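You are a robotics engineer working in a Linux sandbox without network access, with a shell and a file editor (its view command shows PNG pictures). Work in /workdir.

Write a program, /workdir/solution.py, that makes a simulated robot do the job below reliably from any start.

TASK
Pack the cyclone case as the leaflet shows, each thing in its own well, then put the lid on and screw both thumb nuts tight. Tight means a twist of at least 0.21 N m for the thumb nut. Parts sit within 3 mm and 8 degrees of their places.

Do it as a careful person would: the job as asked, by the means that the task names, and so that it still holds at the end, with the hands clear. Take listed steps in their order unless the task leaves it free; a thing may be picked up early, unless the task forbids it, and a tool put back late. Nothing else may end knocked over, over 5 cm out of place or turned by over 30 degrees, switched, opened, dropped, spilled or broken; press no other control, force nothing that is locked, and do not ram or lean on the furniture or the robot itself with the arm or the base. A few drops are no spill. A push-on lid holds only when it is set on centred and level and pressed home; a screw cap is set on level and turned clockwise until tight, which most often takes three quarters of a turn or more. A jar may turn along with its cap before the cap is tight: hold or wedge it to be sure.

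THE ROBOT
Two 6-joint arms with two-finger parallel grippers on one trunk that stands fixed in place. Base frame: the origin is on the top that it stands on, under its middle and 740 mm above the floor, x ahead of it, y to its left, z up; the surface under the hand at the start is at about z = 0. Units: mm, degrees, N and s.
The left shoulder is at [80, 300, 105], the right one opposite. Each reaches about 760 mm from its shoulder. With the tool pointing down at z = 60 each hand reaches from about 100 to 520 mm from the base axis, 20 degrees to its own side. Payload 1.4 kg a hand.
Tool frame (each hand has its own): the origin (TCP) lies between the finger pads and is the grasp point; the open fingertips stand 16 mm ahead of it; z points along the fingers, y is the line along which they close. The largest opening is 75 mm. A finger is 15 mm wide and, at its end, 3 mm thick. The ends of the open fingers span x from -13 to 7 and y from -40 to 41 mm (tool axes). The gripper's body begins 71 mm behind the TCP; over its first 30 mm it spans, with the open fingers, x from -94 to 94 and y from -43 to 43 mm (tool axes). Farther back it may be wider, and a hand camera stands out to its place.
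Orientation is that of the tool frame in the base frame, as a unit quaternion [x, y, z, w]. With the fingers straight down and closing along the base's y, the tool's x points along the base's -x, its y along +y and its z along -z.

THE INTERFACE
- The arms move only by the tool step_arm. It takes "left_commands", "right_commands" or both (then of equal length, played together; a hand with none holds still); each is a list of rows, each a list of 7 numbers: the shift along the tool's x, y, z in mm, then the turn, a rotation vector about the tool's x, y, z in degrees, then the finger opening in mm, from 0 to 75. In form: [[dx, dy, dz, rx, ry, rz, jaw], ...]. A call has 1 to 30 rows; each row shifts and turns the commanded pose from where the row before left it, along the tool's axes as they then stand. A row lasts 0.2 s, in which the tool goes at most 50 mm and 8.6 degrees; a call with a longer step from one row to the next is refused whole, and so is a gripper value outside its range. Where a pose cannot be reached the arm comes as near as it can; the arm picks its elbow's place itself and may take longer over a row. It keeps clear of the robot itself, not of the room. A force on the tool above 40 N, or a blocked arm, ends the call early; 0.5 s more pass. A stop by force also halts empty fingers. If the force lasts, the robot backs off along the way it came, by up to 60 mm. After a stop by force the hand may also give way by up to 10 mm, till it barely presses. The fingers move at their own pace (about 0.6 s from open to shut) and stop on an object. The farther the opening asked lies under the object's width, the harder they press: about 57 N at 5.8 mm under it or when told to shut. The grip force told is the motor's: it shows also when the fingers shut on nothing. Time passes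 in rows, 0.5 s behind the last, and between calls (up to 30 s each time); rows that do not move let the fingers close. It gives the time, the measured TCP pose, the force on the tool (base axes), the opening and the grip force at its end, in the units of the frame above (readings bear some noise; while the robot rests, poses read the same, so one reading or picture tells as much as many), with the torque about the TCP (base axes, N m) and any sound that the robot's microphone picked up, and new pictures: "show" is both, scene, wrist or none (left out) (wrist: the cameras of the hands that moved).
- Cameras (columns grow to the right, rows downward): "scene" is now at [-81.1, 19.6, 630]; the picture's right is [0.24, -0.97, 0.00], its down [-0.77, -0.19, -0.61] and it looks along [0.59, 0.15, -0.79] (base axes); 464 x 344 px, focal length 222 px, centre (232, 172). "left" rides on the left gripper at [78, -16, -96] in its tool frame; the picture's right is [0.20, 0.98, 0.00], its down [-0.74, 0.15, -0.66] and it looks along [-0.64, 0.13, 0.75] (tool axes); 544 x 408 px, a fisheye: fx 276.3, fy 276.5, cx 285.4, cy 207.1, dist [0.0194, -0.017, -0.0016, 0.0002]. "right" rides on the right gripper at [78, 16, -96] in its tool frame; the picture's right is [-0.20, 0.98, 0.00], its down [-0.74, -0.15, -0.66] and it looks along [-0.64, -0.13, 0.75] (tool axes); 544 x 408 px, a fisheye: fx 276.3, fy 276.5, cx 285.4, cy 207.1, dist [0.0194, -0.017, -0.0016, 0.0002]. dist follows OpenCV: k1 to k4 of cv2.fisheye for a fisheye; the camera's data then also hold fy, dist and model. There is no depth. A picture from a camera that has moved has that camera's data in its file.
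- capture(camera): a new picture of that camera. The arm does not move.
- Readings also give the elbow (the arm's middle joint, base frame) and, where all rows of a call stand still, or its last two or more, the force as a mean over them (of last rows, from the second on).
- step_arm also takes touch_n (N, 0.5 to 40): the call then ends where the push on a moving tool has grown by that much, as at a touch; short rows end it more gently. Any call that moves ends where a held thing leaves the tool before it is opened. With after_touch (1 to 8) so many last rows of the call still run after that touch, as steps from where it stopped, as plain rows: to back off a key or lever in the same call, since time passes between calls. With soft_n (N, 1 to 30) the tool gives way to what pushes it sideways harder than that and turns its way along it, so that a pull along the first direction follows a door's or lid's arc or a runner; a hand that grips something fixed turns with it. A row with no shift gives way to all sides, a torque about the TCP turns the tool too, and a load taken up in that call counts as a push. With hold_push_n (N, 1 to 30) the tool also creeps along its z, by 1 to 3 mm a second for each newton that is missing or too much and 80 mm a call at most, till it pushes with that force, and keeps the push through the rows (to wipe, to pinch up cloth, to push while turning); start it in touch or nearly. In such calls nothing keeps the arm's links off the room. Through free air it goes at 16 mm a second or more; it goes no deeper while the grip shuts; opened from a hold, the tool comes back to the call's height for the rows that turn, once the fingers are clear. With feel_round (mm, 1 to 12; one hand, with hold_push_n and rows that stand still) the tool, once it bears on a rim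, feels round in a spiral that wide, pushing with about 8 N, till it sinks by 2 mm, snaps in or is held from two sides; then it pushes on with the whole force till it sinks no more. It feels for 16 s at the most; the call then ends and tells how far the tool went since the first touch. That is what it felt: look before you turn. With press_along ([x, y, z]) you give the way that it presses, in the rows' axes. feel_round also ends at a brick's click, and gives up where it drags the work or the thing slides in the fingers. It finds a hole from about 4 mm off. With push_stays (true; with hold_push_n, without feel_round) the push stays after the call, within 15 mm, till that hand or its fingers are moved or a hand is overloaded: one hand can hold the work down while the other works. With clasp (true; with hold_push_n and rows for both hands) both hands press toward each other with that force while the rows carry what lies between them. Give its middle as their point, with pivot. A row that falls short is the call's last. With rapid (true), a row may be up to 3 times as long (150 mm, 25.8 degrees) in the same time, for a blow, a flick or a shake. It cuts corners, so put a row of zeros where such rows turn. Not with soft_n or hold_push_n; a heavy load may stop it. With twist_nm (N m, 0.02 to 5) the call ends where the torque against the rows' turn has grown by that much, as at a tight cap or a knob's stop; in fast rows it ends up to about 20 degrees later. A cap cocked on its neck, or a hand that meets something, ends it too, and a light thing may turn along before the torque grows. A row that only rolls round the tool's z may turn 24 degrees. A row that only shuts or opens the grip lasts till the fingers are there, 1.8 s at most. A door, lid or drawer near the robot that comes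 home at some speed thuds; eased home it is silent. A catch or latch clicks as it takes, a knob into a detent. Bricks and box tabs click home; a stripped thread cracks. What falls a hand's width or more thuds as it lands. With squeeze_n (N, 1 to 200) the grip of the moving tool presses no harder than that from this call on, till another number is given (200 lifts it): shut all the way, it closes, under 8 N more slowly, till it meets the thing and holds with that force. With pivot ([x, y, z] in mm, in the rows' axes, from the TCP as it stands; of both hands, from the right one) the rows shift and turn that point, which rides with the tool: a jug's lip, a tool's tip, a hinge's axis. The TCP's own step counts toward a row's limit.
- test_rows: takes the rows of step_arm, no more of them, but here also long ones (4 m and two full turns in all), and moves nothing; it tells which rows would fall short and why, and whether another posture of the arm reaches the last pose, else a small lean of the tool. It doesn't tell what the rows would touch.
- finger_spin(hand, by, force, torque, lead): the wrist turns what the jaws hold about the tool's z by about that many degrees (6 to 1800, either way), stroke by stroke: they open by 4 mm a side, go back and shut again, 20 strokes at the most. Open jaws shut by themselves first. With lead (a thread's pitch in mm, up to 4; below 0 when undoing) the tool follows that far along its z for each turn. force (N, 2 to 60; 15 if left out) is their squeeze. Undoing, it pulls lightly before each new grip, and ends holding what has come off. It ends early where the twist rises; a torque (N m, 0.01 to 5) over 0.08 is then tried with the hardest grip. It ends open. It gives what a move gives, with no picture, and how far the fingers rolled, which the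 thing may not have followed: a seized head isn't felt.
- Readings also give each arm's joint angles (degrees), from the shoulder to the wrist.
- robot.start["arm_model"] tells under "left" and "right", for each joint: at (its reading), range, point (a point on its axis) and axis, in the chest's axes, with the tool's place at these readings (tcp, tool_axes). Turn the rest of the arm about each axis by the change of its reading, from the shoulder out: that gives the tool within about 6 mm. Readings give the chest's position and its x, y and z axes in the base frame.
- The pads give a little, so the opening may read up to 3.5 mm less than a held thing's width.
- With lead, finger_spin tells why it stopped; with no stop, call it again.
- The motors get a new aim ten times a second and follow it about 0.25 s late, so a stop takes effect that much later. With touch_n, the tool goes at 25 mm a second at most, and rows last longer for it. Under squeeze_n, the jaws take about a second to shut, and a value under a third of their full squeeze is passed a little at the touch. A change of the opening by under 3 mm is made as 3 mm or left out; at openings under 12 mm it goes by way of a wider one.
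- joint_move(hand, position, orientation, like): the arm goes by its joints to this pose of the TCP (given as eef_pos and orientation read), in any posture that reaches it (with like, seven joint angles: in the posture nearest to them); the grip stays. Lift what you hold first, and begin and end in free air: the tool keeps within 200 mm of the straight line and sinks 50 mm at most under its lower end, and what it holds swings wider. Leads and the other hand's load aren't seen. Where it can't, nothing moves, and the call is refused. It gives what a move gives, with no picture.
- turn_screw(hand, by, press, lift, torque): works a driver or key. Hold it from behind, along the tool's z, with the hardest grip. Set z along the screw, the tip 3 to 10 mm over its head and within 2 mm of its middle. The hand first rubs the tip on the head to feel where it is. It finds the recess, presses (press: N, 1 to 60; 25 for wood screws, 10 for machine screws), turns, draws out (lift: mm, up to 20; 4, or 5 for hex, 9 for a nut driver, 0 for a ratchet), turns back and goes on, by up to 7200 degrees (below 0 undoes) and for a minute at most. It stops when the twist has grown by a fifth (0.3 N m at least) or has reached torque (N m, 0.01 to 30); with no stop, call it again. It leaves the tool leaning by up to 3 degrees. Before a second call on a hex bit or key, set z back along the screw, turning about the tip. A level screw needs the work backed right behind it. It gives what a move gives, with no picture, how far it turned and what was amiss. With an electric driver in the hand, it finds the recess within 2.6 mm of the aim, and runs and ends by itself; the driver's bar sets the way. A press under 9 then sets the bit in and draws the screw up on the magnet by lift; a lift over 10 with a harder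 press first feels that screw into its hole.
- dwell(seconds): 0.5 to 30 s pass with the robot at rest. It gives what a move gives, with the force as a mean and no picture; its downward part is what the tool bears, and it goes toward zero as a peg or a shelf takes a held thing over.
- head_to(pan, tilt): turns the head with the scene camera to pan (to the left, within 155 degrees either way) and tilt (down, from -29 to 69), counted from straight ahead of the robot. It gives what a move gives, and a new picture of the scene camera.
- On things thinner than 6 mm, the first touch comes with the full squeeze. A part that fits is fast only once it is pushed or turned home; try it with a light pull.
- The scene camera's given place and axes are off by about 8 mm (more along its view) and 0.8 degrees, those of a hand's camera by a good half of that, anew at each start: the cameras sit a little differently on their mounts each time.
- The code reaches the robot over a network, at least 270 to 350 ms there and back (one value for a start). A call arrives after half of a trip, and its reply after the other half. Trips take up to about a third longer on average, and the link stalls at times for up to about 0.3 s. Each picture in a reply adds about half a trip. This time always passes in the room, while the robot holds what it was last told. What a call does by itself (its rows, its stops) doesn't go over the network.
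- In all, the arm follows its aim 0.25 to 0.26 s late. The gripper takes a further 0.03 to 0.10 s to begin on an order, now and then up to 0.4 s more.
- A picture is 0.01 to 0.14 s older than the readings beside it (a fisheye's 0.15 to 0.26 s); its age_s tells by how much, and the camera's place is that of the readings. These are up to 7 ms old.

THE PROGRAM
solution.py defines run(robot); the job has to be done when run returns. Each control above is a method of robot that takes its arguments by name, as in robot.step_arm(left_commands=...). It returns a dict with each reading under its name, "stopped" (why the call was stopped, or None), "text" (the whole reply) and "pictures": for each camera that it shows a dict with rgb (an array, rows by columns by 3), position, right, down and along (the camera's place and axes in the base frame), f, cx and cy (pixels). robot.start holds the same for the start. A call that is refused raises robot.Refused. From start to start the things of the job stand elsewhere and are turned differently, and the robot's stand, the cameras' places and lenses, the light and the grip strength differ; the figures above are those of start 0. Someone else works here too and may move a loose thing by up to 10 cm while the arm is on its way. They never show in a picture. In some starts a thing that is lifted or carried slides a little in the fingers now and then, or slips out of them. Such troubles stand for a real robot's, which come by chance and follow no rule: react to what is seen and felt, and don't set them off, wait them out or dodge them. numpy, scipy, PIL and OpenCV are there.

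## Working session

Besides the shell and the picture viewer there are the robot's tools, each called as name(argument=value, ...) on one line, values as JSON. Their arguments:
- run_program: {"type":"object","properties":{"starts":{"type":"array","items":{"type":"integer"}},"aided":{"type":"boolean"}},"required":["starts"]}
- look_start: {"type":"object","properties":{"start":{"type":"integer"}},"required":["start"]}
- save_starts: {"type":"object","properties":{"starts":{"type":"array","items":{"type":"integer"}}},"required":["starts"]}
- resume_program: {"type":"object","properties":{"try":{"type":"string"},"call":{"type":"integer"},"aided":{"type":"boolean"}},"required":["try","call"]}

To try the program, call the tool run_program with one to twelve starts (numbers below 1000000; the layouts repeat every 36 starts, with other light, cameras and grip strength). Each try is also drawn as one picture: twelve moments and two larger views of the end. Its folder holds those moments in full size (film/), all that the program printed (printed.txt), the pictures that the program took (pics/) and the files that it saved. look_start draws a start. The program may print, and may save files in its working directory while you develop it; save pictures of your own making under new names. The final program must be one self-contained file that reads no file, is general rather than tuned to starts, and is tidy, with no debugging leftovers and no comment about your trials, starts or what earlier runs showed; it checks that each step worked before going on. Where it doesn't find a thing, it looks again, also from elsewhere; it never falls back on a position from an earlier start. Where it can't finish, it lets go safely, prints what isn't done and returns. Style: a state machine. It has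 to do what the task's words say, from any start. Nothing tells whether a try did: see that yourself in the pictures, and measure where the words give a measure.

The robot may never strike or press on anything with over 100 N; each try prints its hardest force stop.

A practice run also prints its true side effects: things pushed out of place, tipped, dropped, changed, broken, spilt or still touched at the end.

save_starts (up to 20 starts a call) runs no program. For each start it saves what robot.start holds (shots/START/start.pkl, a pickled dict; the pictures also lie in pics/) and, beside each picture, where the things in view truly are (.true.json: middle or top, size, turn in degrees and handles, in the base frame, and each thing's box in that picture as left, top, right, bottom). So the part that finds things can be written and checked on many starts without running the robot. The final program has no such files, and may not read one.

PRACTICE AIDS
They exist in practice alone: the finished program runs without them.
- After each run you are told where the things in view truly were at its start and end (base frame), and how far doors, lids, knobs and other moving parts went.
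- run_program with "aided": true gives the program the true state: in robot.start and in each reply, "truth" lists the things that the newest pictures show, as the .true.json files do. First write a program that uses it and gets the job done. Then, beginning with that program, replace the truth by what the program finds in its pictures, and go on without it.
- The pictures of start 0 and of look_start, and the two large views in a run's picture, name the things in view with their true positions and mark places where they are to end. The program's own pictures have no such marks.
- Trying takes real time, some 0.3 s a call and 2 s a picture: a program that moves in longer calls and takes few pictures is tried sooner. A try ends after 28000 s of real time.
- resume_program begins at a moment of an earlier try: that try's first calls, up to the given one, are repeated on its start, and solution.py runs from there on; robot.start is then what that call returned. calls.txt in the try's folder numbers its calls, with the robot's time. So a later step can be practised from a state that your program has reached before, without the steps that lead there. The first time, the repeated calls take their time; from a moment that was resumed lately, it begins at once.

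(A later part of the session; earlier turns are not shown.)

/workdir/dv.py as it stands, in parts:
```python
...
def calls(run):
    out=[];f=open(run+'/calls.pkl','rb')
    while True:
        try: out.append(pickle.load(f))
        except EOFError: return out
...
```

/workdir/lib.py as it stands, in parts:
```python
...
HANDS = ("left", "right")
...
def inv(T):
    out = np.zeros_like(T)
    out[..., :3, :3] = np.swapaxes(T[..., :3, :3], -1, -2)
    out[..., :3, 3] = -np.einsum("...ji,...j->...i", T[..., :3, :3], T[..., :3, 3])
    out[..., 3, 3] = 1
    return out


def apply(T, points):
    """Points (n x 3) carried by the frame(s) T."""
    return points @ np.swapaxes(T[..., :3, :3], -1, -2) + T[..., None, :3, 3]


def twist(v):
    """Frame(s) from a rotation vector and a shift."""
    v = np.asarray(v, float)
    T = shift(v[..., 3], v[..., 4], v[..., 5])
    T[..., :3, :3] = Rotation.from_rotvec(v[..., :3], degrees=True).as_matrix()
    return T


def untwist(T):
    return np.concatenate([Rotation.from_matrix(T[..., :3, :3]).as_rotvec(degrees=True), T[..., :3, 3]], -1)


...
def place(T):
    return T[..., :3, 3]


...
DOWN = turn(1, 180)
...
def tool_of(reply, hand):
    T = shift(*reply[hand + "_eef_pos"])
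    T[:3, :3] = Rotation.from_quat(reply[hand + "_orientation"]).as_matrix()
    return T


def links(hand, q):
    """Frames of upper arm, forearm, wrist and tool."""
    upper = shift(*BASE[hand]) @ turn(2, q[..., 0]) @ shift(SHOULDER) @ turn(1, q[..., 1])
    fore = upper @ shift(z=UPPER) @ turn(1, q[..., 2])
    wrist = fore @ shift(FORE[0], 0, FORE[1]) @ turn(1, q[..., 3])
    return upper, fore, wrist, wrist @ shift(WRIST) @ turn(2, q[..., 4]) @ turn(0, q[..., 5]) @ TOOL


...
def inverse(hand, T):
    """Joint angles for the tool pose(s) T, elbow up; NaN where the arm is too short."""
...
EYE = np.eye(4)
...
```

```bash
cd /workdir; cat src/d_move.py src/d_plan.py src/b_colours.py spy.py x1.py dv.py build.sh fake.py tplan.py
```

```text
# ---------------------------------------------------------------- room to move

FAR = 30.0


def cloud(shape, count):
    """Corners and surface samples of a shape."""
    corners = np.vstack([s.points[::1 + len(s.points) // 20] for s in shape.solids if s.bulky])
    return np.vstack([corners, shape.skin(count)[0]])


FINGER_CLOUDS = [cloud(Shape(*finger.solids[:2]), 200) for finger in FINGERS]
HAND_CLOUD = {hand: np.vstack([cloud(GRIPPER, 220), cloud(STALK[hand], 110)]) for hand in HANDS}
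LINK_CLOUDS = [cloud(UPPER_ARM, 40), cloud(FOREARM, 90), cloud(WRIST_BLOCK, 60)]


class Room:
    """How clear one arm, and what it holds, stays of everything else."""

    def __init__(self, world, hand, without=(), extra=(), load=None):
        self.hand, self.load = hand, load
        other = HANDS[hand == "left"]
        self.parts = [(BULK.get(b.kind, b.shape), b.pose()) for b in world.present() if b not in without and b.status != "held"]
        self.parts += [(POLE, EYE), (FOOT, shift(*BASE[other][:2])), *extra]
        self.foot = [(FOOT, shift(*BASE[hand][:2]))]
        self.other_arm = world.arm_parts(other)

    @staticmethod
    def gaps(points, parts):
        """For each row of points, the least distance to the parts, FAR at most."""
        flat = points.reshape(-1, 3)
        x, y, z = np.float32(flat.T)
        gap = np.full(len(flat), FAR)
        for shape, pose in parts:
            corners = apply(pose, shape.box)
            low, high = corners.min(0) - FAR, corners.max(0) + FAR
            i = np.flatnonzero((z < high[2]) & (x > low[0]) & (x < high[0]) & (y > low[1]) & (y < high[1]))
            if len(i):
                gap[i] = np.minimum(gap[i], shape.distance(apply(inv(pose), flat[i])))
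        return gap.reshape(points.shape[:-1]).min(-1)

    def around(self, points):
        return np.minimum(self.gaps(points, self.parts + self.foot), points[..., 2].min(-1) + 2)

    def fingers(self, tools, opening):
        return self.around(np.concatenate([apply(tools @ shift(y=side * opening / 2), c) for c, side in zip(FINGER_CLOUDS, (-1, 1))], -2))

    def rest(self, q, other_arm=False):
        """Clearance of all but the fingers; links farther from the fingertips need more."""
        *frames, tools = links(self.hand, q)
        hand = apply(tools, HAND_CLOUD[self.hand])
        arm = np.concatenate([apply(f, c) for f, c in zip(frames, LINK_CLOUDS)], -2)
        gap = np.minimum(self.around(hand) - 2, self.gaps(arm, self.parts) - 8)
        if other_arm:
            gap = np.minimum(gap, self.gaps(np.concatenate([hand, arm], -2), self.other_arm) - 10)
        return gap

    def clearance(self, q, opening):
        tools = forward(self.hand, q)
        gap = np.minimum(self.rest(q, True), self.fingers(tools, opening))
        if self.load is not None:
            gap = np.minimum(gap, self.around(apply(tools, self.load)))
        return gap

    def route(self, start, goal, opening):
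        """Joint angles along a clear way through the air, or None."""
        ends = self.clearance(np.array([start, goal]), opening)
        tucked = [np.array([[q[0], shoulder, elbow, 80, 0, q[5]] for q in (start, goal)])
                  for shoulder, elbow in ((20, -35), (0, -15), (-20, 5), (-10, -35), (-35, -5), (-45, 15), (-35, -40))]
        lifted = [np.array([start, goal]) - (0, shoulder, elbow, 0, 0, 0) for shoulder, elbow in ((6, 3), (14, 4), (24, -6), (24, 10))]
        ways = [[start, goal]] + [[start, *via[pick], goal] for via in lifted + tucked for pick in ([0], [1], [0, 1])]
        ways += [[start, up[0], *via, up[1], goal] for up in lifted[1:3] for via in tucked]
        best, most = None, -6.0
        for way in sorted(ways, key=lambda w: norm(np.diff(w, axis=0)).sum()):
            if slack(np.array(way[1:-1] or way[1:])).min() < 0:
                continue
            path = resample(self.hand, np.array(way), 22, 8)
            spots = place(forward(self.hand, path))
            wanted = np.minimum(18, np.minimum(*(end + 0.15 * norm(spots - spots[k]) for end, k in zip(ends - 1, (0, -1)))))
            gap = self.clearance(path, opening)
            spare = np.min(gap - wanted)
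            if spare >= 0:
                return path
            if spare > most and gap.min() > min(*ends, 6) - 1:
                best, most = path, spare
        return best


def resample(hand, way, step, swing):
    """Joint angles along straight joint moves, at most so many mm and degrees of the tool apart."""
    dense = np.vstack([np.linspace(a, b, 8, endpoint=False) for a, b in zip(way, way[1:])] + [way[-1]])
    tools = forward(hand, dense)
    moves = untwist(inv(tools[:-1]) @ tools[1:])
    run = np.r_[0, np.cumsum(np.maximum(norm(moves[:, 3:]) / step, norm(moves[:, :3]) / swing) + 1e-9)]
    at = np.linspace(0, run[-1], int(np.ceil(run[-1])) + 1)
    return np.stack([np.interp(at, run, joint) for joint in dense.T], -1)


def line(start, goal, count=8):
    """Poses along a straight move."""
    share = np.linspace(0, 1, count + 1)[:, None]
    return start @ twist(share * untwist(inv(start) @ goal))


def viewpoints(room, target, distance, opening, now, shun=()):
    """Joint angles from which the hand's camera sees a point from above, the best first."""
    bearing, tilt, roll = (a.ravel() for a in np.meshgrid(np.arange(0, 360, 20), (8, 18, 28, 38, 48, 58), np.arange(0, 360, 20)))
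    sight = shift(*target) @ turn(2, bearing) @ turn(1, 180 - tilt) @ shift(z=-distance)
    q = inverse(room.hand, sight @ turn(2, roll) @ turn(0, -14) @ inv(MOUNT[room.hand]))
    cost = tilt + 0.04 * norm(q - now)
    for eye in shun:
        cost += np.maximum(0, 35 - between(place(sight) - target, eye - target)) * 2
    i = np.flatnonzero(slack(q) > 4)
    i = i[np.argsort(cost[i])][:150]
    return q[i[room.clearance(q[i], opening) > 18]] if len(i) else q[i]


# ---------------------------------------------------------------- moving

PLAY = np.array([0.3, 0.75, 0.75, 0.45, 0.3, 0.38])


class Arm:
    """Drives one arm to true poses, making up for its joint errors, droop and friction."""

    def __init__(self, robot, world, hand):
        self.robot, self.world, self.hand = robot, world, hand
        self.joints, self.tool = world.joints[hand], world.tool[hand]
        self.reply, self.jaw = robot.start, 75.0
        self.aim = forward(hand, self.joints.read)
        self.droop, self.way = np.zeros(6), np.zeros(6)

    def pose(self):
        return self.tool.pose()

    def angles(self, poses=None):
        """The joint angles that would give the tool pose(s) if the arm had no errors."""
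        q = inverse(self.hand, self.pose() if poses is None else poses)
        return self.joints.angles() if poses is None and np.isnan(q).any() else q

    def take(self, reply):
        self.reply = reply
        self.world.read(reply)
        return reply

    def rows(self, rows, **options):
        """Plays rows of shifts and turns; tells whether they ran to their end."""
        rows = [[*map(float, row[3:]), *map(float, row[:3]), float(self.jaw)] for row in rows]
        return not self.take(self.robot.step_arm(**{self.hand + "_commands": rows}, **options))["stopped"]

    def follow(self, path, step=40.0, **options):
        """Goes through true joint angles; tells whether it got to their end."""
        before = self.joints.read
        wanted = resample(self.hand, path, step, 6.5)[1:] - (self.angles() - before)
        aims, mark, way = [], before, self.way
        for q in wanted:
            moves = abs(q - mark) > 0.03
            way, mark = np.where(moves, np.sign(q - mark), way), np.where(moves, q, mark)
            aims.append(np.clip(q + self.droop + PLAY * way, LOW - 1, HIGH + 1))
        start = inverse(self.hand, self.aim)
        aims = [start if norm(start - before) < 10 else before] + aims
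        aims = np.vstack([resample(self.hand, np.array(pair), 48, 8.2)[1:] for pair in zip(aims, aims[1:])])
        poses = np.concatenate([self.aim[None], forward(self.hand, aims)])
        rows = untwist(inv(poses[:-1]) @ poses[1:])
        for k in range(0, len(rows), 30):
            if not self.rows(rows[k:k + 30], **options) or "out of reach" in self.reply["text"]:
                self.forget()
                return False
        self.aim = poses[-1]
        moved = (self.joints.read - before != 0) & (abs(self.joints.read - before) > 0.06)
        self.droop = np.where(moved, aims[-1] - self.joints.read - PLAY * way, self.droop)
        self.way = way
        return True

    def forget(self):
        """Takes the commanded pose to be the read one, after the robot has changed it."""
        self.aim = forward(self.hand, self.joints.read)
        self.droop, self.way = np.zeros(6), np.zeros(6)

    def straight(self, goal, step=20.0, **options):
        path = self.angles(line(self.pose(), goal))
        path[0] = self.angles()
        return slack(path[1:]).min() > -2.5 and self.follow(path, step, **options)

    def look(self, kinds=()):
        self.rows(np.zeros((1, 6)), show="wrist")
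        return self.world.observe(self.hand, self.reply["pictures"][self.hand], kinds)


# ---------------------------------------------------------------- planning

PAD = 6.0
Station = namedtuple("Station", "cost hand tool opening rise standoff")
Plan = namedtuple("Plan", "cost body pick goal final")


def grips(kind):
    """Tool poses in a thing's frame, with the width gripped and a cost."""
    flips = (0, 180) if KINDS[kind].period == 360 else (0,)
    pitches = (*range(-70, 0, 10), 0, 5, 10, *range(15, 71, 5))
    table = [(shift(x, 0, z) @ turn(2, flip) @ turn(1, 180 - pitch) @ shift(z=-PAD), width, abs(pitch) / 12 + abs(x) / 8)
             for x, z, width in KINDS[kind].holds for flip in flips for pitch in pitches]
    return [np.array(column) for column in zip(*table)]


def reachable(world, hand, tools):
    """Joint angles for tool poses, and how far their readings stay from the limits."""
    q = inverse(hand, tools)
    return q, slack(q - world.state.x[world.joints[hand].slot])


def stations(world, hand, body, pose, holds, widths, rise, picking, without=()):
    """For each hold on a thing at a pose: the best way for a hand to be there, or None."""
    period = KINDS[body.kind].period
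    spins = np.arange(0, 360, period or 10)
    poses = np.repeat(pose @ turn(2, spins), len(holds), 0)
    hold = np.tile(np.arange(len(holds)), len(spins))
    tools = poses @ holds[hold]
    back = unit((BASE[hand] - place(pose)) * (1, 1, 0))
    rises, offs = np.array([70, 45, 30, 12]), np.array([back * b + Z * up for b, up in ((0, 70), (20, 70), (40, 60), (60, 45))])
    q, spare = reachable(world, hand, tools)
    i = np.flatnonzero((spare > 1.5) & (abs(tools[:, 2, 1]) < 0.15) & (tools[:, 2, 2] < -0.3))
    risen = reachable(world, hand, shift(z=rises)[:, None] @ tools[i])[1] > 1
    stood = reachable(world, hand, shift(*offs.T)[:, None] @ tools[i])[1] > 1
    good = stood.any(0) & risen[rises >= rise].any(0)
    i, high, off = i[good], rises[risen.argmax(0)][good], offs[stood.argmax(0)][good]
    best = [None] * len(holds)
    if not len(i):
        return best
    tools, q, hold, poses = tools[i], q[i], hold[i], poses[i]
    room = Room(world, hand, (body, *without), [(body.shape, pose)] if picking else [])
    gaps = (8, 14, 22) if picking else (8,)
    shown = shift(z=0 if picking else 4) @ tools
    fingers = np.array([room.fingers(shown, widths[hold] + gap) for gap in gaps])
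    opening = widths[hold] + np.array(gaps)[fingers.argmax(0)]
    clear = np.minimum(fingers.max(0), room.rest(q))
    slant = np.flatnonzero((clear > 0) & (high < 70))
    bare = Room(world, hand, (body, *without))
    for share in (0.4, 1.0) if len(slant) else ():
        way = shift(*(off[slant] * share + Z * high[slant, None] * (1 - share)).T)
        clear[slant] = np.min([clear[slant], room.fingers(way @ tools[slant], opening[slant]),
                               np.nan_to_num(room.rest(inverse(hand, way @ tools[slant])), nan=-1),
                               bare.around(apply(way @ poses[slant], cloud(body.shape, 60)))], 0)
    cost = 30 / (np.clip(clear, 0, 12) + 0.5) + np.maximum(0, 8 - spare[i]) / 2 + (70 - high) / 20
    for k in np.argsort(-cost):
        if clear[k] > 1:
            best[hold[k]] = Station(cost[k], hand, tools[k], opening[k], high[k], shift(*off[k]) @ tools[k])
    return best


def costs(options):
    return np.array([s.cost if s else np.inf for s in options])


def free_spots(world, body, count=7):
    """Roomy places on the table, among the arms' feet and the case."""
    case = world.present("case")[0]
    known = np.vstack([apply(b.pose(), b.shape.box)[:, :2] for b in world.present("case", "lid", "leaflet")] + [BASE[h][:2] for h in HANDS])
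    spots = np.stack(np.meshgrid(np.arange(80, 600, 20), np.arange(-500, 501, 20), 20), -1).reshape(-1, 3)
    planes = ConvexHull(known).equations
    spots = spots[((spots[:, :2] @ planes[:, :2].T + planes[:, 2]).max(1) < 0) & (apply(inv(case.pose()), spots)[:, 1] < 130)]
    parts = [(POLE, EYE)] + [(FOOT, shift(*BASE[h][:2])) for h in HANDS]
    parts += [(BULK.get(b.kind, b.shape), b.pose()) for b in world.present() if b is not body]
    room = np.min([shape.distance(apply(inv(pose), spots)) for shape, pose in parts], 0)
    reach = np.array([norm((spots - BASE[h])[:, :2]) for h in HANDS])
    merit = np.minimum(room, 90) - np.maximum(0, reach.max(0) - 440) / 5 - np.maximum(0, 200 - reach.min(0)) / 2
    merit[room < body.shape.high[0] + 14] = -np.inf
    chosen = []
    while len(chosen) < count and np.isfinite(merit.max()):
        chosen.append(spots[merit.argmax()] * (1, 1, 0))
        merit[norm(spots - spots[merit.argmax()]) < 70] = -np.inf
    return chosen


def plan_move(world, body, goal, without=(), thorough=True):
    """The next pick and where it leads: to the goal, or to a spot on the table for a new grip."""
    holds, widths, extra = grips(body.kind)
    picks = [s for h in HANDS for s in stations(world, h, body, body.pose(), holds, widths, 12, True, without)]
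    first = costs(picks) + np.tile(extra, 2)
    if not np.isfinite(first.min()):
        return None
    last = np.zeros(len(first))
    best = None
    if goal is not None:
        last = costs([s for h in HANDS for s in stations(world, h, body, goal, holds, widths, 45, False)]) + np.tile(extra, 2)
        k = np.argmin(first + last)
        best = Plan(first[k] + last[k], body, picks[k], goal, True) if np.isfinite(first[k] + last[k]) else None
        if not thorough or best and best.cost < first.min() + last.min() + 14:
            return best
    useful = np.flatnonzero(np.isfinite(np.minimum(first, last if goal is not None else np.inf)).reshape(2, -1).any(0))
    both = np.r_[useful, useful + len(holds)]
    for spot in free_spots(world, body):
        for yaw in range(0, KINDS[body.kind].period or 1, 30):
            pose = shift(*spot) @ turn(2, yaw)
            middle = costs([s for h in HANDS for s in stations(world, h, body, pose, holds[useful], widths[useful], 12, True)])
            k = np.argmin(first[both] + middle)
            cost = first[both][k] + middle[k] + min(np.min(middle + last[both]), 80) + 6
            if np.isfinite(cost) and (not best or cost < best.cost):
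                best = Plan(cost, body, picks[both[k]], pose, False)
        if best and best.cost < first.min() + last.min() + 20:
            break
    return best


# ---------------------------------------------------------------- colours
# A colour is log(rgb / rgb of the table + 0.08).  Each paint has a mean, the lower triangle of the
# root of its covariance, and a share of stray pixels such as print and glints.

TABLE_RGB = (110, 125, 115)
COLOURS = {
    "table": ((-0.19, -0.23, -0.24), (0.326, 0.349, 0.055, 0.363, 0.057, 0.034), 1.00),
    "foam": ((-0.67, -0.78, -0.70), (0.189, 0.191, 0.039, 0.194, 0.035, 0.035), 0.08),
    "well": ((-1.54, -1.85, -1.88), (0.425, 0.296, 0.302, 0.249, 0.433, 0.076), 0.04),
    "orange": ((-0.06, -0.85, -1.44), (0.416, 0.340, 0.112, 0.178, 0.283, 0.109), 0.05),
    "steel": ((-0.38, -0.56, -0.55), (0.402, 0.393, 0.070, 0.391, 0.085, 0.055), 0.03),
    "black": ((-1.07, -1.20, -1.19), (0.383, 0.409, 0.084, 0.406, 0.078, 0.063), 0.05),
    "yellow": ((0.21, -0.14, -1.41), (0.277, 0.284, 0.054, 0.262, 0.073, 0.161), 0.05),
    "navy": ((-1.45, -1.46, -1.19), (0.453, 0.422, 0.111, 0.371, 0.186, 0.111), 0.03),
    "white": ((0.15, -0.00, 0.00), (0.341, 0.351, 0.060, 0.362, 0.064, 0.039), 0.06),
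    "wax": ((0.21, 0.03, -0.03), (0.335, 0.353, 0.050, 0.369, 0.051, 0.035), 0.03),
    "green": ((-0.97, -0.52, -0.78), (0.272, 0.271, 0.143, 0.290, 0.105, 0.040), 0.03),
    "gold": ((-0.17, -0.49, -0.93), (0.282, 0.293, 0.088, 0.327, 0.123, 0.057), 0.04),
    "red": ((-0.12, -0.80, -0.85), (0.305, 0.339, 0.409, 0.342, 0.469, 0.062), 0.03),
    "teal": ((-1.10, -0.20, -0.13), (0.221, 0.180, 0.117, 0.191, 0.124, 0.032), 0.06),
    "brown": ((-0.69, -1.20, -1.39), (0.348, 0.340, 0.120, 0.342, 0.218, 0.081), 0.06),
    "pink": ((0.14, -0.18, -0.25), (0.220, 0.223, 0.037, 0.229, 0.038, 0.034), 0.03),
    "blue": ((-0.89, -0.57, -0.03), (0.206, 0.199, 0.069, 0.205, 0.091, 0.041), 0.30),
    "finger": ((-0.79, -0.93, -0.91), (0.267, 0.275, 0.057, 0.297, 0.060, 0.042), 0.05),
    "print": ((0.33, 0.18, 0.19), (0.313, 0.320, 0.040, 0.332, 0.041, 0.034), 0.60),
}




# ---- dev only
import pickle, time, traceback
np.set_printoptions(precision=2, suppress=True, linewidth=170)
NAME = {'cyclone case': 'case', 'large battery': 'battery', 'tablet tube': 'tube', 'antiseptic flask': 'flask', 'pocket radio': 'radio', 'pocket torch': 'torch', 'flat sardine tin': 'tin', 'storm candle': 'candle', 'storm matchbox': 'matchbox', 'bandage roll': 'bandage', 'orange lid': 'lid'}
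def tpose(t): return shift(t['centre'][0], t['centre'][1], t['foot_top_z'][0]) @ turn(2, t['yaw'])
class Spy:
    def __init__(s, robot):
        s.rb = robot; s.start = robot.start; s.Refused = robot.Refused; s.f = open('calls.pkl', 'wb'); s.n = 0; s.keep('start', {}, robot.start); s.truth = robot.start.get('truth')
    def keep(s, name, k, r):
        r = dict(r); r['pictures'] = {c: {a: b for a, b in p.items() if a != 'rgb'} for c, p in r.get('pictures', {}).items()}
        pickle.dump((name, k, r), s.f); s.f.flush()
    def __getattr__(s, name):
        def call(**k):
            r = getattr(s.rb, name)(**k); s.n += 1; s.keep(name, k, r); s.truth = r.get('truth'); s.last = r
            return r
        return call
LOG = None
def log(*a):
    global LOG
    LOG = LOG or open('log.txt', 'w'); print(*a, file=LOG, flush=True)
def run(robot):
    rb=Spy(robot);w=World(rb.start);arms={h:Arm(rb,w,h) for h in HANDS}
    for c,p in rb.start['pictures'].items(): View(w.lens[c],p)
    T={}
    for t in rb.truth:
        if t['name'] in NAME:
            b=w.add(NAME[t['name']],tpose(t))
            if b.kind=='case': C=tpose(t);w.add('leaflet',C@shift(y=268))
    w.add('lid',C@shift(-370,-90))
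    def go(a,q):
        p=Room(w,a.hand).route(a.angles(),q,75)
        if p is None: log('no route',a.hand,q);return False
        ok=a.follow(p);log(a.hand,'err',a.joints.read-q,'way',a.way,'droop',a.droop,ok,a.reply['stopped'],len(p));return True
    park={'left':np.array([70,-20,5,80,0,0.]),'right':np.array([-70,-20,5,80,0,0.])}
    rng=np.random.default_rng(int(abs(rb.start['left_eef_pos'][0]*10)))
    go(arms['right'],park['right'])
    for h,aims in(('left',[(-40,0),(-230,80),(-300,-100),(-60,-150)]),('right',[(60,0),(280,60),(220,-120),(60,140)])):
        a=arms[h]
        aims=[(apply(C,np.array([[x,y,20.]]))[0],330) for x,y in aims]
        mine=[b for b in w.bodies if b.kind not in('leaflet','battery','candle') and norm(b.middle()-BASE[h])<norm(b.middle()-BASE[HANDS[h=='left']])+100]
        aims+=[(mine[i].middle(),175) for i in rng.permutation(len(mine))[:4]]
        for p,d in aims:
            for dd in(d,d+50,d+100):
                Q=viewpoints(Room(w,h),p,dd,75,a.angles())
                if len(Q): break
            log('aim',p,dd,len(Q),Q[:1])
            if len(Q) and go(a,Q[0]): a.rows(np.zeros((1,6)),show='wrist')
        go(a,park[h])
    rb.capture(camera='scene')
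import os
os.environ['OPENBLAS_NUM_THREADS']='1'
import pickle, json, time, glob
from lib import *
import lib
np.set_printoptions(precision=2,suppress=True,linewidth=170)
NAME={'cyclone case':'case','large battery':'battery','tablet tube':'tube','antiseptic flask':'flask','pocket radio':'radio','pocket torch':'torch','flat sardine tin':'tin','storm candle':'candle','storm matchbox':'matchbox','bandage roll':'bandage','orange lid':'lid'}
def tpose(t): return shift(t['centre'][0],t['centre'][1],t['foot_top_z'][0])@turn(2,t['yaw'])
def save(n,rgb): cv2.imwrite('/workdir/v/'+n+'.png',np.clip(rgb,0,255).astype(np.uint8)[...,::-1])
def gam(im,g=0.7): return (255*(np.clip(im,0,255)/255.)**g).astype(np.uint8)
def overlay(w,name,view,s=2,pic=None):
    im=cv2.resize(gam(view.rgb if pic is None else pic),None,fx=s,fy=s,interpolation=cv2.INTER_CUBIC)
    into=inv(w.camera[name].pose())
    for b,local,n,found in w.marks(name,view,2):
        u=view.lens.pixels(apply(into@b.pose(),local))
        for p,f in zip(u,found):
            c=(255,0,0) if not np.isfinite(f[0]) else (0,255,0) if norm(p-f)<0.7 else (255,255,0)
            cv2.circle(im,tuple(np.int32((p+.5)*s*16-8)),16+4*s,c,-1,cv2.LINE_AA,4)
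        if hasattr(b,'kind'): cv2.putText(im,b.kind,tuple(np.int32(u.mean(0)*s)),0,.45,(255,255,255),1,cv2.LINE_AA)
    return im
def mosaic(ims,n):
    h=max(i.shape[0] for i in ims);w=max(i.shape[1] for i in ims)
    ims=[np.pad(i,((0,h-i.shape[0]),(0,w-i.shape[1]),(0,0))) for i in ims]
    ims+= [0*ims[0]]*(-len(ims)%n)
    return np.vstack([np.hstack(ims[i:i+n]) for i in range(0,len(ims),n)])
def startof(run):
    """start dict rebuilt from a run folder"""
    s=dict(pictures={})
    for c in('scene','left','right'):
        j=json.load(open(f'{run}/pics/000_{c}.json'));j['rgb']=cv2.imread(f'{run}/pics/000_{c}.png')[...,::-1];s['pictures'][c]=j
    return s
def lay_truth(w,things,sig=0.3):
    for t in things:
        if t['name'] in NAME and t['tilt']<2:
            b=w.add(NAME[t['name']],tpose(t));b.put(None,shift(*b.middle()),b.pose(),np.array([.02,.02,.3,sig,sig,.02]));b.true=t
            if b.kind=='case':
                l=w.add('leaflet',tpose(t)@shift(y=268))
def logs(run):
    L=[e for e in pickle.load(open(run+'/log.pkl','rb'))]
    th={}
    for e in L:
        for t in e['r'].get('truth',[]): th[t['name'],tuple(np.round(np.array(t['centre'])/8))]=t
    s=dict(L[0]['r']);s['pictures']=startof(run)['pictures']
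    return s,[e['r'] for e in L if e['r']['pictures']],list(th.values())
def calls(run):
    out=[];f=open(run+'/calls.pkl','rb')
    while True:
        try: out.append(pickle.load(f))
        except EOFError: return out
def data(run):
    """start, replies with pictures (rgb loaded), true things"""
    if os.path.exists(run+'/log.pkl'): return logs(run)
    C=calls(run);files=sorted(glob.glob(run+'/pics/*.png'));q={c:[f for f in files if f.endswith(c+'.png')] for c in('left','right','scene')}
    th={};R=[];last={}
    for n,k,r in C:
        for t in r.get('truth') or []: th[t['name'],tuple(np.round(np.array(t['centre'])/8))]=t
        for c,p in r['pictures'].items(): p['rgb']=cv2.imread(q[c].pop(0))[...,::-1]
        last={**last,**r}
        if r['pictures']: R.append(last)
    return R[0],R[1:],list(th.values())
RUNS=['runs/006_start9','runs/008_start111','runs/010_start0']+sorted(glob.glob('runs/011_*'))
#!/bin/bash
# ./build.sh [extra files...]  -> lib.py always; solution.py = lib + extras when extras are given or "final"
cd /workdir
cat src/[a-e]_*.py > lib.py
if [ "$1" = final ]; then cp lib.py solution.py; elif [ -n "$1" ]; then cat lib.py "$@" > solution.py; fi
"""A kinematic stand-in for the robot, to shake out errors before a real try."""
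from dv import *
import sys,importlib.util
class Fake:
    class Refused(Exception): pass
    def __init__(s,n):
        s.start=pickle.load(open(f'/workdir/shots/{n}/start.pkl','rb'));s.start['truth']=json.load(open(f'/workdir/shots/{n}/pics/000_scene.true.json'))['things']
        s.T={h:tool_of(s.start,h) for h in HANDS};s.r=dict(s.start);s.t=0
    def out(s):
        for h in HANDS:
            q=inverse(h,s.T[h]);k=1 if h=='right' else -1
            s.r[h+'_eef_pos']=place(s.T[h]).tolist();s.r[h+'_orientation']=Rotation.from_matrix(s.T[h][:3,:3]).as_quat().tolist()
            s.r[h+'_joint angles']=[k*q[0],q[1],0,q[2]+90,q[3],90-k*q[4],k*q[5]]
        s.r.update(stopped=None,text='',t=s.t);return dict(s.r)
    def step_arm(s,**k):
        for h in HANDS:
            for r in k.get(h+'_commands',[]):
                assert norm(r[:3])<=50 and norm(r[3:6])<=8.6,r
                s.T[h]=s.T[h]@twist([*r[3:6],*r[:3]]);s.r[h+'_width']=r[6];s.t+=.2
        s.t+=.9;return s.out()
    def capture(s,camera): return s.out()
if __name__=='__main__':
    sp=importlib.util.spec_from_file_location('sol','/workdir/solution.py');m=importlib.util.module_from_spec(sp);sp.loader.exec_module(m)
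    os.makedirs('/tmp/f',exist_ok=True);os.chdir('/tmp/f')
    for n in sys.argv[1:]:
        f=Fake(n);t=time.time();m.run(f);print(n,'sim',f.t,'cpu',time.time()-t)
from dv import *
import sys
ns=sys.argv[1:] or sorted((n for n in os.listdir('shots') if os.path.exists(f'shots/{n}/start.pkl')),key=int)
for n in ns:
    s=pickle.load(open(f'shots/{n}/start.pkl','rb'));w=World(s);t0=time.time()
    th={(t['name'],tuple(t['centre'])):t for c in('scene','left','right') for t in json.load(open(f'shots/{n}/pics/000_{c}.true.json'))['things']}
    lay_truth(w,th.values());C=w.present('case')[0].pose()
    if not w.present('lid'): w.add('lid',C@shift(-373,-100))
    out=[]
    for step in STEPS:
        todo=list(step);tries=0
        while todo and tries<12:
            tries+=1;P=[]
            for well in todo[:1] if todo[0][0]==todo[-1][0] else todo:
                for b in w.present(well[0]):
                    if b.status=='loose':
                        p=plan_move(w,b,C@shift(*well[1:]))
                        if p: P.append((p.cost,id(p),p,well))
            if not P: out.append('FAIL:'+','.join(t[0]+'%d'%min([norm((b.middle()-BASE['left'])[:2]) for b in w.present(t[0]) if b.status=='loose'] or [0]) for t in todo));break
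            _,_,p,well=min(P);p.body.lay(p.goal)
            out.append('%s%s%d/%d%s'%(well[0][:3],p.pick.hand[0].upper(),between(p.pick.tool[:3,2],-Z).round(),p.cost,'' if p.final else '*'))
            if p.final: p.body.status='packed';todo.remove(well)
    print(n,'%.0fs'%(time.time()-t0),' '.join(out),flush=True)
```

View /workdir/start0/pics/000_scene.png

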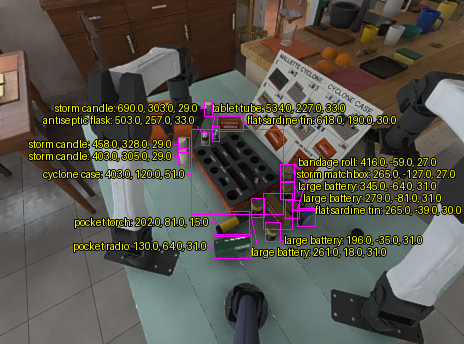

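```bash
cd /workdir; cat > droop.py <<'E'
from dv import *
import sys
R=[]
for run in sys.argv[1:] or ['runs/010_start0']+sorted(glob.glob('runs/011_*')):
    C=calls(run);s=C[0][2];T={h:tool_of(s,h) for h in HANDS};way={h:np.zeros(6) for h in HANDS}
    for n,k,r in C[1:]:
        if n!='step_arm': continue
        for h in HANDS:
            rows=k.get(h+'_commands')
            if not rows: continue
            qs=[inverse(h,T[h])]
            for x in rows: T[h]=T[h]@twist([*x[3:6],*x[:3]]);qs.append(inverse(h,T[h]))
            qs=np.array(qs);q=inverse(h,tool_of(r,h))
            still=not np.any(np.array(rows)[:,:6])
            if not still: way[h]=qs[-1]-qs[-2]
            R.append((run,h,still,qs[-1],q,way[h].copy(),qs[-1]-qs[0],'reach' in r['text'],np.array(r[h+'_contact_force'])))
pickle.dump(R,open('droop.pkl','wb'))
for run,h,still,a,q,w,tot,o,F in R[:40]: print(h[0],int(still),q.round(0),(a-q).round(2),w.round(1),F,'OUT' if o else '')
E
python droop.py
```

```text
r 0 [-69. -20.   5.  81.  -1.   2.] [-1.07 -0.34  0.81 -0.97  0.7  -1.42] [-5.8 -3.7  1.8 -0.2 -0.   0. ] [ 2.  -1.4  1.8] 
l 0 [  1.  14. -13.  83. -30. -77.] [ 0.03 -1.21  0.08 -0.   -0.42 -0.85] [ 0.1 -0.9  0.   0.2 -2.3 -6. ] [4.3 0.8 0.4] 
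l 1 [  1.  14. -13.  83. -30. -77.] [-0.02 -1.25  0.25 -0.08 -0.33 -0.87] [ 0.1 -0.9  0.   0.2 -2.3 -6. ] [ 2.1 -0.7 -1. ] 
l 0 [  8.  29. -31.  65. -29. -92.] [ 0.18  0.53 -0.51  0.09  0.21 -0.39] [ 1.5  3.1 -3.4 -3.5  0.2 -3.1] [-3.1 -0.6  0.2] 
l 1 [  8.  29. -31.  65. -29. -92.] [ 0.15  0.41 -0.3  -0.04  0.26 -0.59] [ 1.5  3.1 -3.4 -3.5  0.2 -3.1] [-4.5 -1.9 -1.1] 
l 0 [ 30.  31. -37.  83. -28. -90.] [ 0.07  0.46 -1.83  1.04  0.38  0.24] [ 4.4  0.4 -1.5  3.8  0.3  0.4] [-1.8 -2.5 -2.5] 
l 1 [ 30.  31. -37.  83. -28. -90.] [ 0.02  0.49 -1.85  1.04  0.36  0.36] [ 4.4  0.4 -1.5  3.8  0.3  0.4] [-2.1 -2.  -2. ] 
l 0 [  10.  -16.   10.   81.  -16. -109.] [-0.46  0.09 -0.89  0.69  0.53 -0.57] [-3.4 -8.   8.  -0.3  2.2 -3.3] [2.6 1.9 3.8] 
l 1 [  10.  -16.   10.   81.  -16. -109.] [-0.44  0.14 -0.95  0.7   0.53 -0.55] [-3.4 -8.   8.  -0.3  2.2 -3.3] [0.6 1.3 2.3] 
l 0 [-31. -10.  41.  54. -18. -90.] [-0.51  0.26  0.16 -0.14 -0.38  0.57] [-4.1  0.5  3.2 -2.8 -0.3  1.9] [2.5 1.8 1.9] 
l 1 [-31. -10.  41.  54. -18. -90.] [-0.49  0.28  0.13 -0.12 -0.38  0.58] [-4.1  0.5  3.2 -2.8 -0.3  1.9] [0.8 0.8 2.2] 
l 0 [  28.   32.  -20.   54.  -24. -113.] [ 0.19  1.8  -1.3   0.95 -0.39 -0.29] [ 0.   1.7  1.6 -0.   0.   0. ] [1.3 0.2 2.4] 
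l 1 [  28.   32.  -20.   54.  -24. -113.] [ 0.17  1.83 -1.37  0.98 -0.38 -0.31] [ 0.   1.7  1.6 -0.   0.   0. ] [-0.2 -1.   1.1] 
l 0 [-36.  20.  -0.  69. -31. -96.] [-0.11 -0.09 -0.51  0.68 -0.5   0.78] [-4.7 -0.5  1.7  1.  -0.5  1.3] [ 6.5 -3.4  0.9] 
l 1 [-36.  20.  -0.  69. -30. -96.] [-0.09 -0.16 -0.41  0.55 -0.54  0.77] [-4.7 -0.5  1.7  1.  -0.5  1.3] [ 3.8 -2.1  1. ] 
l 0 [ -27.   36.   -9.   52.  -31. -110.] [ 0.21  0.88 -0.38  0.55 -0.48 -0.35] [0.  3.2 1.6 0.  0.  0. ] [-5.1  0.9  0. ] 
l 1 [ -27.   36.   -9.   52.  -31. -110.] [ 0.18  0.88 -0.46  0.61 -0.48 -0.38] [0.  3.2 1.6 0.  0.  0. ] [-0.8  1.1  0.7] 
l 0 [ 69. -20.   5.  80.   0.  -1.] [ 0.97 -0.38 -0.16  1.16 -0.04  0.92] [ 6.2 -3.2  1.1  1.8  2.   7. ] [2.6 1.3 1.4] 
r 0 [ 31.  26. -27.  78.  31.  91.] [ 0.04  0.86 -0.45  0.48  0.47  0.17] [0.  4.  3.5 0.  0.  0. ] [ 1.  -1.   0.7] 
r 1 [ 31.  26. -27.  78.  31.  91.] [ 0.09  0.72 -0.35  0.32  0.41  0.27] [0.  4.  3.5 0.  0.  0. ] [ 1.1 -0.1  1. ] 
r 0 [ 23. -23.  14.  84.  18. 102.] [-0.32  0.18  0.73  0.07 -0.27  0.38] [-1.3 -8.1  7.1  0.8 -2.2  2. ] [ 1.  -0.1  2.1] 
r 1 [ 23. -23.  14.  84.  18. 102.] [-0.24  0.18  0.71  0.07 -0.29  0.46] [-1.3 -8.1  7.1  0.8 -2.2  2. ] [1.3 1.3 2.2] 
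r 0 [ 45.  -6.  12.  69.  32. 108.] [ 0.08  0.28 -0.44  0.09  0.54  0.17] [ 5.4  4.  -0.5 -3.5  3.5  1.4] [-1.7 -3.3 -3.2] 
r 1 [ 45.  -6.  12.  69.  32. 108.] [ 0.08  0.26 -0.46  0.14  0.54  0.17] [ 5.4  4.  -0.5 -3.5  3.5  1.4] [-0.9 -2.5 -1.9] 
r 0 [ 20.  25. -29.  78.  23. 100.] [ 0.02 -0.77  1.02 -0.32 -0.34 -0.23] [-3.3  4.  -5.4  1.1 -1.3 -1. ] [-8.4 -1.1 -6.1] 
r 1 [ 20.  24. -29.  78.  23. 100.] [ 0.04 -0.69  0.87 -0.15 -0.4  -0.23] [-3.3  4.  -5.4  1.1 -1.3 -1. ] [-4.8 -0.4 -2.9] 
r 0 [ 42.  23. -16.  70.  -5. -70.] [ 0.32  0.33  0.3  -0.08 -0.32 -0.4 ] [ 0.7  0.   0.4 -0.2 -0.9 -5.6] [ 1.7 -0.2  1.7] 
r 0 [ 45.  29. -11.  70. -10. -96.] [ 0.24  0.49  0.69 -0.57 -0.3  -0.51] [ 0.  4.  2. -0.  0.  0.] [1.  1.4 2.1] 
r 1 [ 45.  29. -11.  70. -10. -96.] [ 0.2   0.48  0.7  -0.57 -0.3  -0.55] [ 0.  4.  2. -0.  0.  0.] [0.9 1.1 1.2] 
r 0 [ 12. -12.  27.  57.  25.  40.] [-0.31 -0.59  0.36 -0.14  0.44  0.36] [-1.3 -1.   1.6 -0.5  1.3  5.2] [2.4 1.5 1.4] 
r 0 [ 7. -2. 37. 55. 31. 63.] [-0.45  0.57  0.97 -0.84  0.42 -0.08] [ 0.   5.   1.4 -0.   0.   0. ] [-1.  -0.4  1.4] 
r 1 [ 7. -2. 37. 55. 31. 63.] [-0.48  0.62  0.92 -0.83  0.42 -0.12] [ 0.   5.   1.4 -0.   0.   0. ] [ 0.6 -1.2  1.9] 
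r 0 [21.  0. 26. 59. 34. 80.] [ 0.23  0.67 -1.18  0.61  0.59  0.6 ] [ 4.8  0.9 -3.9  1.3  1.1  5.5] [-6.  -0.1 -2.5] 
r 1 [21.  0. 26. 59. 34. 80.] [ 0.12  0.7  -1.2   0.65  0.63  0.53] [ 4.8  0.9 -3.9  1.3  1.1  5.5] [-2.8 -0.9 -0.7] 
r 0 [-70. -21.   5.  80.   0.   0.] [-0.24 -0.11 -1.13  0.72 -0.29 -0.55] [-7.  -1.1 -1.4  1.6 -2.6 -6.1] [ 0.   0.4 -3.5] 
r 0 [-70. -20.   5.  80.  -0.  -1.] [-0.04 -0.53  0.68 -0.27 -0.22  0.43] [-5.9 -3.9  1.8 -0.1 -0.  -0.1] [ 0.8 -3.6  5.2] 
l 0 [-11.  12.  -9.  84. -34. -90.] [-0.16 -0.92  0.71  0.1  -0.57 -0.46] [-0.7 -0.9  0.3  0.3 -2.4 -6.4] [3.1 0.8 0.8] 
l 1 [-11.  12.  -9.  84. -34. -90.] [-0.16 -0.92  0.68  0.13 -0.57 -0.46] [-0.7 -0.9  0.3  0.3 -2.4 -6.4] [3.3 0.4 0.6] 
l 0 [  9.   7. -11.  82. -20. -90.] [ 0.18 -0.48 -0.68 -0.42  0.3   0.26] [ 4.6 -1.2 -0.4 -0.4  3.3  0. ] [ 0.1 -0.4 -3.1] 
l 1 [  9.   7. -11.  82. -20. -90.] [ 0.16 -0.63 -0.49 -0.63  0.29  0.22] [ 4.6 -1.2 -0.4 -0.4  3.3  0. ] [ 0.5  0.1 -2.9] 
```

```bash
cd /workdir; cat > droop2.py <<'E'
from dv import *
from scipy.optimize import least_squares
D=[]
for run in ['runs/010_start0']+sorted(glob.glob('runs/011_*')):
    C=calls(run);s=C[0][2]
    for h in HANDS:
        T0=tool_of(s,h);P=[EYE];idx=[];Q=[]
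        for n,k,r in C[1:]:
            rows=k.get(h+'_commands') if n=='step_arm' else None
            if not rows: continue
            if 'reach' in r['text'] or r['stopped']: break
            for x in rows: P.append(P[-1]@twist([*x[3:6],*x[:3]]))
            if not np.any(np.array(rows)[:,:6]): idx.append(len(P)-1);Q.append(inverse(h,tool_of(r,h)))
        if len(idx)>3: D.append((run,h,T0,np.array(P),idx,np.array(Q)))
print(len(D),sum(len(d[4]) for d in D))
def grav(h,q):
    up,fo,wr,to=links(h,q);out=np.zeros(q.shape[:-1]+(6,4))
    pts=[apply(up,np.array([[0,0,150.]]))[...,0,:],apply(fo,np.array([[150,0,50.]]))[...,0,:],apply(wr,np.array([[60,0,20.]]))[...,0,:],apply(to,np.array([[-44,0,-100.]]))[...,0,:]]
    return pts
def torque(h,q):
    # gradient of height of the hand and links
    def H(q): 
        p=grav(h,q);return 1.5*p[0][...,2]+1.2*p[1][...,2]+0.7*p[2][...,2]+0.9*p[3][...,2]
    return np.stack([(H(q+e*.01)-H(q))/.01*57.3 for e in np.eye(6)],-1)/100
def model(x,show=False):
    play,g,c=x[:6],x[6:12],x[12:18];res=[]
    for i,(run,h,T0,P,idx,Q) in enumerate(D):
        E=x[18+6*i:24+6*i];A=inverse(h,T0@twist(E)@P);A=np.nan_to_num(A)
        A=A+g*-torque(h,A)*0.1+c
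        q=inverse(h,T0);out=[]
        for a in A: q=np.clip(q,a-play,a+play);out.append(q)
        res.append(np.array(out)[idx]-Q)
    r=np.vstack(res)
    if show: print('rms',r.std(0))
    return np.r_[r.ravel(),x[18:]*0.02,x[6:18]*0.05]
x0=np.r_[np.full(6,.3),np.zeros(12+6*len(D))]
s=least_squares(model,x0,loss='soft_l1',f_scale=.3,max_nfev=25);x=s.x;model(x,1)
print('play',x[:6],'g',x[6:12],'c',x[12:18])
for i,(run,h,T0,*_) in enumerate(D):
    T=T0@twist(x[18+6*i:24+6*i]);print(run,h,x[18+6*i:24+6*i],place(T0),place(T),untwist(inv(DOWN)@T)[:3])
print(torque('left',D[0][5]))
E
time python droop2.py
```

```text
14 102
rms [0.18 0.37 0.48 0.39 0.23 0.2 ]
play [0.21 0.69 0.44 0.26 0.42 0.36] g [-0.    0.21  0.   -1.45  0.62  0.  ] c [ 0.03 -0.19 -0.09  0.09  0.02  0.01]
runs/010_start0 left [ 0.04  0.11 -0.02  1.13  0.49  2.58] [397.7 295.2 115.9] [396.54 295.67 113.34] [ 0.5   0.92 -0.13]
runs/010_start0 right [ 0.08  0.03  0.03 -0.07  0.04  0.01] [ 393.8 -299.7  130.6] [ 393.87 -299.66  130.59] [-0.49  0.95 -0.2 ]
runs/011_start11 left [ 0.   -0.03  0.04  0.    0.29 -0.37] [396.5 295.4 112.8] [396.51 295.7  113.17] [ 0.35  1.   -0.08]
runs/011_start11 right [ 0.13  0.02  0.05  0.56 -0.6   0.44] [ 397.6 -295.2  119.3] [ 397.02 -295.79  118.88] [-0.21  1.74  0.16]
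runs/011_start15 left [-0.07 -0.01  0.1  -1.2   0.15  0.37] [397.1 295.3 118.8] [398.3  295.45 118.41] [ 0.27  0.91 -0.13]
runs/011_start15 right [ 0.2   0.19  0.03  0.39 -0.99  0.23] [ 397.9 -300.3  125.2] [ 397.5  -301.29  124.96] [-0.15  0.87  0.15]
runs/011_start20 left [ 0.05 -0.03  0.04  1.27  0.23  0.04] [396.7 295.1 109.1] [395.43 295.33 109.08] [ 0.51  1.   -0.08]
runs/011_start20 right [-0.08  0.27 -0.01  0.43  0.62  1.05] [ 380.  -405.6  120. ] [ 379.56 -404.96  118.96] [-0.77  1.3   0.1 ]
runs/011_start30 left [-0.02 -0.05 -0.09 -0.78  0.5   0.63] [396.5 294.8 112.9] [397.27 295.29 112.26] [ 0.44  0.98 -0.21]
runs/011_start30 right [ 0.16 -0.02  0.01  0.31 -0.35  1.  ] [ 396.4 -295.5  120.1] [ 396.06 -295.84  119.11] [-0.3   1.93  0.23]
runs/011_start4 left [-0.08  0.15  0.06  1.07  0.26  1.08] [188.5 629.6 110.2] [187.42 629.87 109.13] [-0.88  0.49 -0.29]
runs/011_start4 right [-0.11 -0.2  -0.05 -1.09 -0.22 -0.31] [ 396.  -295.5  119.4] [ 397.1  -295.73  119.67] [-0.45  1.87  0.3 ]
runs/011_start6 left [-0.1   0.25  0.08  1.23  0.19 -0.75] [397.6 294.9 117.5] [396.38 295.09 118.27] [ 0.47  0.94 -0.14]
runs/011_start6 right [ 0.32  0.16  0.12  1.07 -2.06  0.78] [ 307.1 -296.8  123.2] [ 306.06 -298.87  122.42] [-0.13  1.19 -1.03]
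[[  0.    -8.42  -6.04  -0.29  -0.3    0.  ]
 [  0.   -11.25  -6.51  -0.83  -0.26   0.  ]
 [  0.   -11.02  -6.02  -0.47  -0.27   0.  ]
 [  0.    -3.39  -6.09  -0.56  -0.15   0.  ]
 [  0.    -4.34  -5.94  -0.26  -0.19   0.  ]
 [  0.   -11.83  -6.7   -0.77  -0.22   0.  ]
 [  0.    -9.39  -6.09  -0.18  -0.3   -0.  ]
 [  0.   -11.94  -6.27  -0.46  -0.3    0.  ]]
real	1m2.672s
user	1m2.539s
sys	0m0.072s
```

```bash
cd /workdir; python - <<'E'
from dv import *
C=calls('runs/010_start0')
print(C[3][2]['text']);print(C[3][2].keys());print(C[3][2]['truth'][0])
for t in C[0][2]['truth']: print(t['name'],t['centre'],t['size'],t['foot_top_z'],t['yaw'])
E
time python tplan.py 2 3 4 5 6
```

```text
t: 7.7
left_eef_pos: [402.8, 187.5, 219.5]
left_orientation: [-0.599, 0.757, -0.232, -0.121]
left_contact_force: [2.1, -0.7, -1.0]
left_mean force: [1.72, -0.28, -0.47]
left_moment: [0.1, -0.05, -0.03]
left_width: 74.9
left_finger_force: 0.1
left_joint angles: [-1.2, 14.3, 0.0, 76.7, 83.5, 60.2, 77.0]
left_elbow: [145.1, 302.1, 361.0]
right_eef_pos: [132.6, -496.4, 239.3]
right_orientation: [0.568, 0.794, -0.128, 0.175]
right_contact_force: [1.6, -1.0, 2.6]
right_mean force: [0.73, -1.14, 2.09]
right_moment: [0.05, -0.03, -0.07]
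right_width: 74.9
right_finger_force: 0.0
right_joint angles: [-69.2, -20.5, 0.0, 95.0, 80.5, 91.1, 1.7]
right_elbow: [34.0, -231.8, 351.9]
left joints allow a turn about the tool's z of: [60.0, -40.0]
chest position: [0.1, -0.0, 104.9]
chest axes: [[1.0, 0.0, 0.0], [0.0, 1.0, 0.0], [0.0, 0.0, 1.0]]
head pan, tilt: [13.9, 52.2]
dict_keys(['stopped', 'text', 't', 'left_eef_pos', 'left_orientation', 'left_contact_force', 'left_mean force', 'left_moment', 'left_width', 'left_finger_force', 'left_joint angles', 'left_elbow', 'right_eef_pos', 'right_orientation', 'right_contact_force', 'right_mean force', 'right_moment', 'right_width', 'right_finger_force', 'right_joint angles', 'right_elbow', "left joints allow a turn about the tool's z of", 'chest position', 'chest axes', 'head pan, tilt', 'truth', 'pictures'])
{'name': 'cyclone case', 'centre': [403.0, 120.0, 51.0], 'size': [280.0, 200.0, 102.0], 'yaw': -135.0, 'tilt': 0, 'foot_top_z': [0.0, 102.0]}
cyclone case [403.0, 120.0, 51.0] [280.0, 200.0, 102.0] [0.0, 102.0] -135.0
large battery [279.0, -81.0, 31.0] [33.0, 33.0, 61.0] [0.0, 61.0] 135.0
large battery [196.0, -35.0, 31.0] [33.0, 33.0, 61.0] [0.0, 61.0] -144.0
large battery [261.0, 18.0, 31.0] [33.0, 33.0, 61.0] [0.0, 61.0] -132.0
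large battery [345.0, -64.0, 31.0] [33.0, 33.0, 61.0] [0.0, 61.0] -47.0
tablet tube [534.0, 227.0, 33.0] [24.0, 24.0, 66.0] [0.0, 66.0] -45.0
antiseptic flask [503.0, 257.0, 33.0] [28.0, 28.0, 65.0] [0.0, 65.0] -42.0
pocket radio [130.0, 64.0, 31.0] [96.0, 28.0, 62.0] [0.0, 62.0] -65.0
pocket torch [202.0, 81.0, 15.0] [100.0, 29.0, 29.0] [0.0, 29.0] -45.0
flat sardine tin [618.0, 190.0, 30.0] [102.0, 24.0, 60.0] [0.0, 60.0] 102.0
flat sardine tin [265.0, -39.0, 30.0] [102.0, 24.0, 60.0] [0.0, 60.0] -135.0
storm candle [690.0, 303.0, 29.0] [30.0, 30.0, 58.0] [0.0, 58.0] 100.0
storm candle [458.0, 328.0, 29.0] [30.0, 30.0, 58.0] [0.0, 58.0] -147.0
storm candle [403.0, 305.0, 29.0] [30.0, 30.0, 58.0] [0.0, 58.0] -47.0
storm matchbox [265.0, -127.0, 27.0] [37.0, 16.0, 54.0] [0.0, 54.0] -45.0
bandage roll [416.0, -59.0, 27.0] [36.0, 36.0, 54.0] [0.0, 54.0] 132.0
2 13s batL15/8 batL10/7 batL20/9 batR15/8 tubL0/6 flaL45/22 radL0/5 torR0/91* torL0/91* torR0/91* torL0/91* torL0/91* torL0/91* torL0/91* torL0/91* torL0/91* torL0/91* torL0/91* tinL0/6 tinL20/13 canL0/6 canL0/7 canL0/8 banR0/7 matL0/7
3 12s batL15/8 batR10/7 batR0/6 batR0/5 flaR20/8 tubL35/11 radR0/17* radR10/7 torR0/91* torR0/91* torR0/91* torR0/91* torR0/91* torR0/91* torR0/91* torR0/91* torR0/91* torR0/91* tinL10/7 tinR15/8 canR0/6 canL0/6 canL0/7 banR0/7 matR0/7
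4 12s batL0/5 batL0/6 batL15/8 batL40/13 flaL0/5 tubL0/6 radL0/5 torL0/91* torR0/91* torR0/91* torR0/91* torR0/91* torR0/91* torR0/91* torR0/91* torR0/91* torR0/91* torR0/91* tinL10/8 tinL35/12 canL0/6 canL0/6 canL0/6 banL0/7 matL5/8
5 13s batL0/6 batL10/7 batR15/8 batR5/7 tubL0/6 flaL30/10 radL0/5 torL0/91* torL0/91* torL0/91* torL0/91* torL0/91* torL0/91* torL0/91* torL0/91* torL0/91* torL0/91* torL0/91* tinL0/8 tinL10/8 canL0/6 canL0/6 canL40/14 banR0/7 matL5/8
6 14s batL10/8 batL10/8 batL10/7 batL20/9 flaL60/21 tubL60/24* tubL0/6 radL0/5 torR0/92* torL0/91* torL0/91* torL0/91* torL0/91* torL0/91* torL0/91* torL0/91* torL0/91* torL0/91* torL0/91* tinL5/6 tinL20/13 canL0/6 canL0/6 canL30/13 banL0/8 matL25/15
real	1m4.507s
user	1m3.724s
sys	0m0.764s
```

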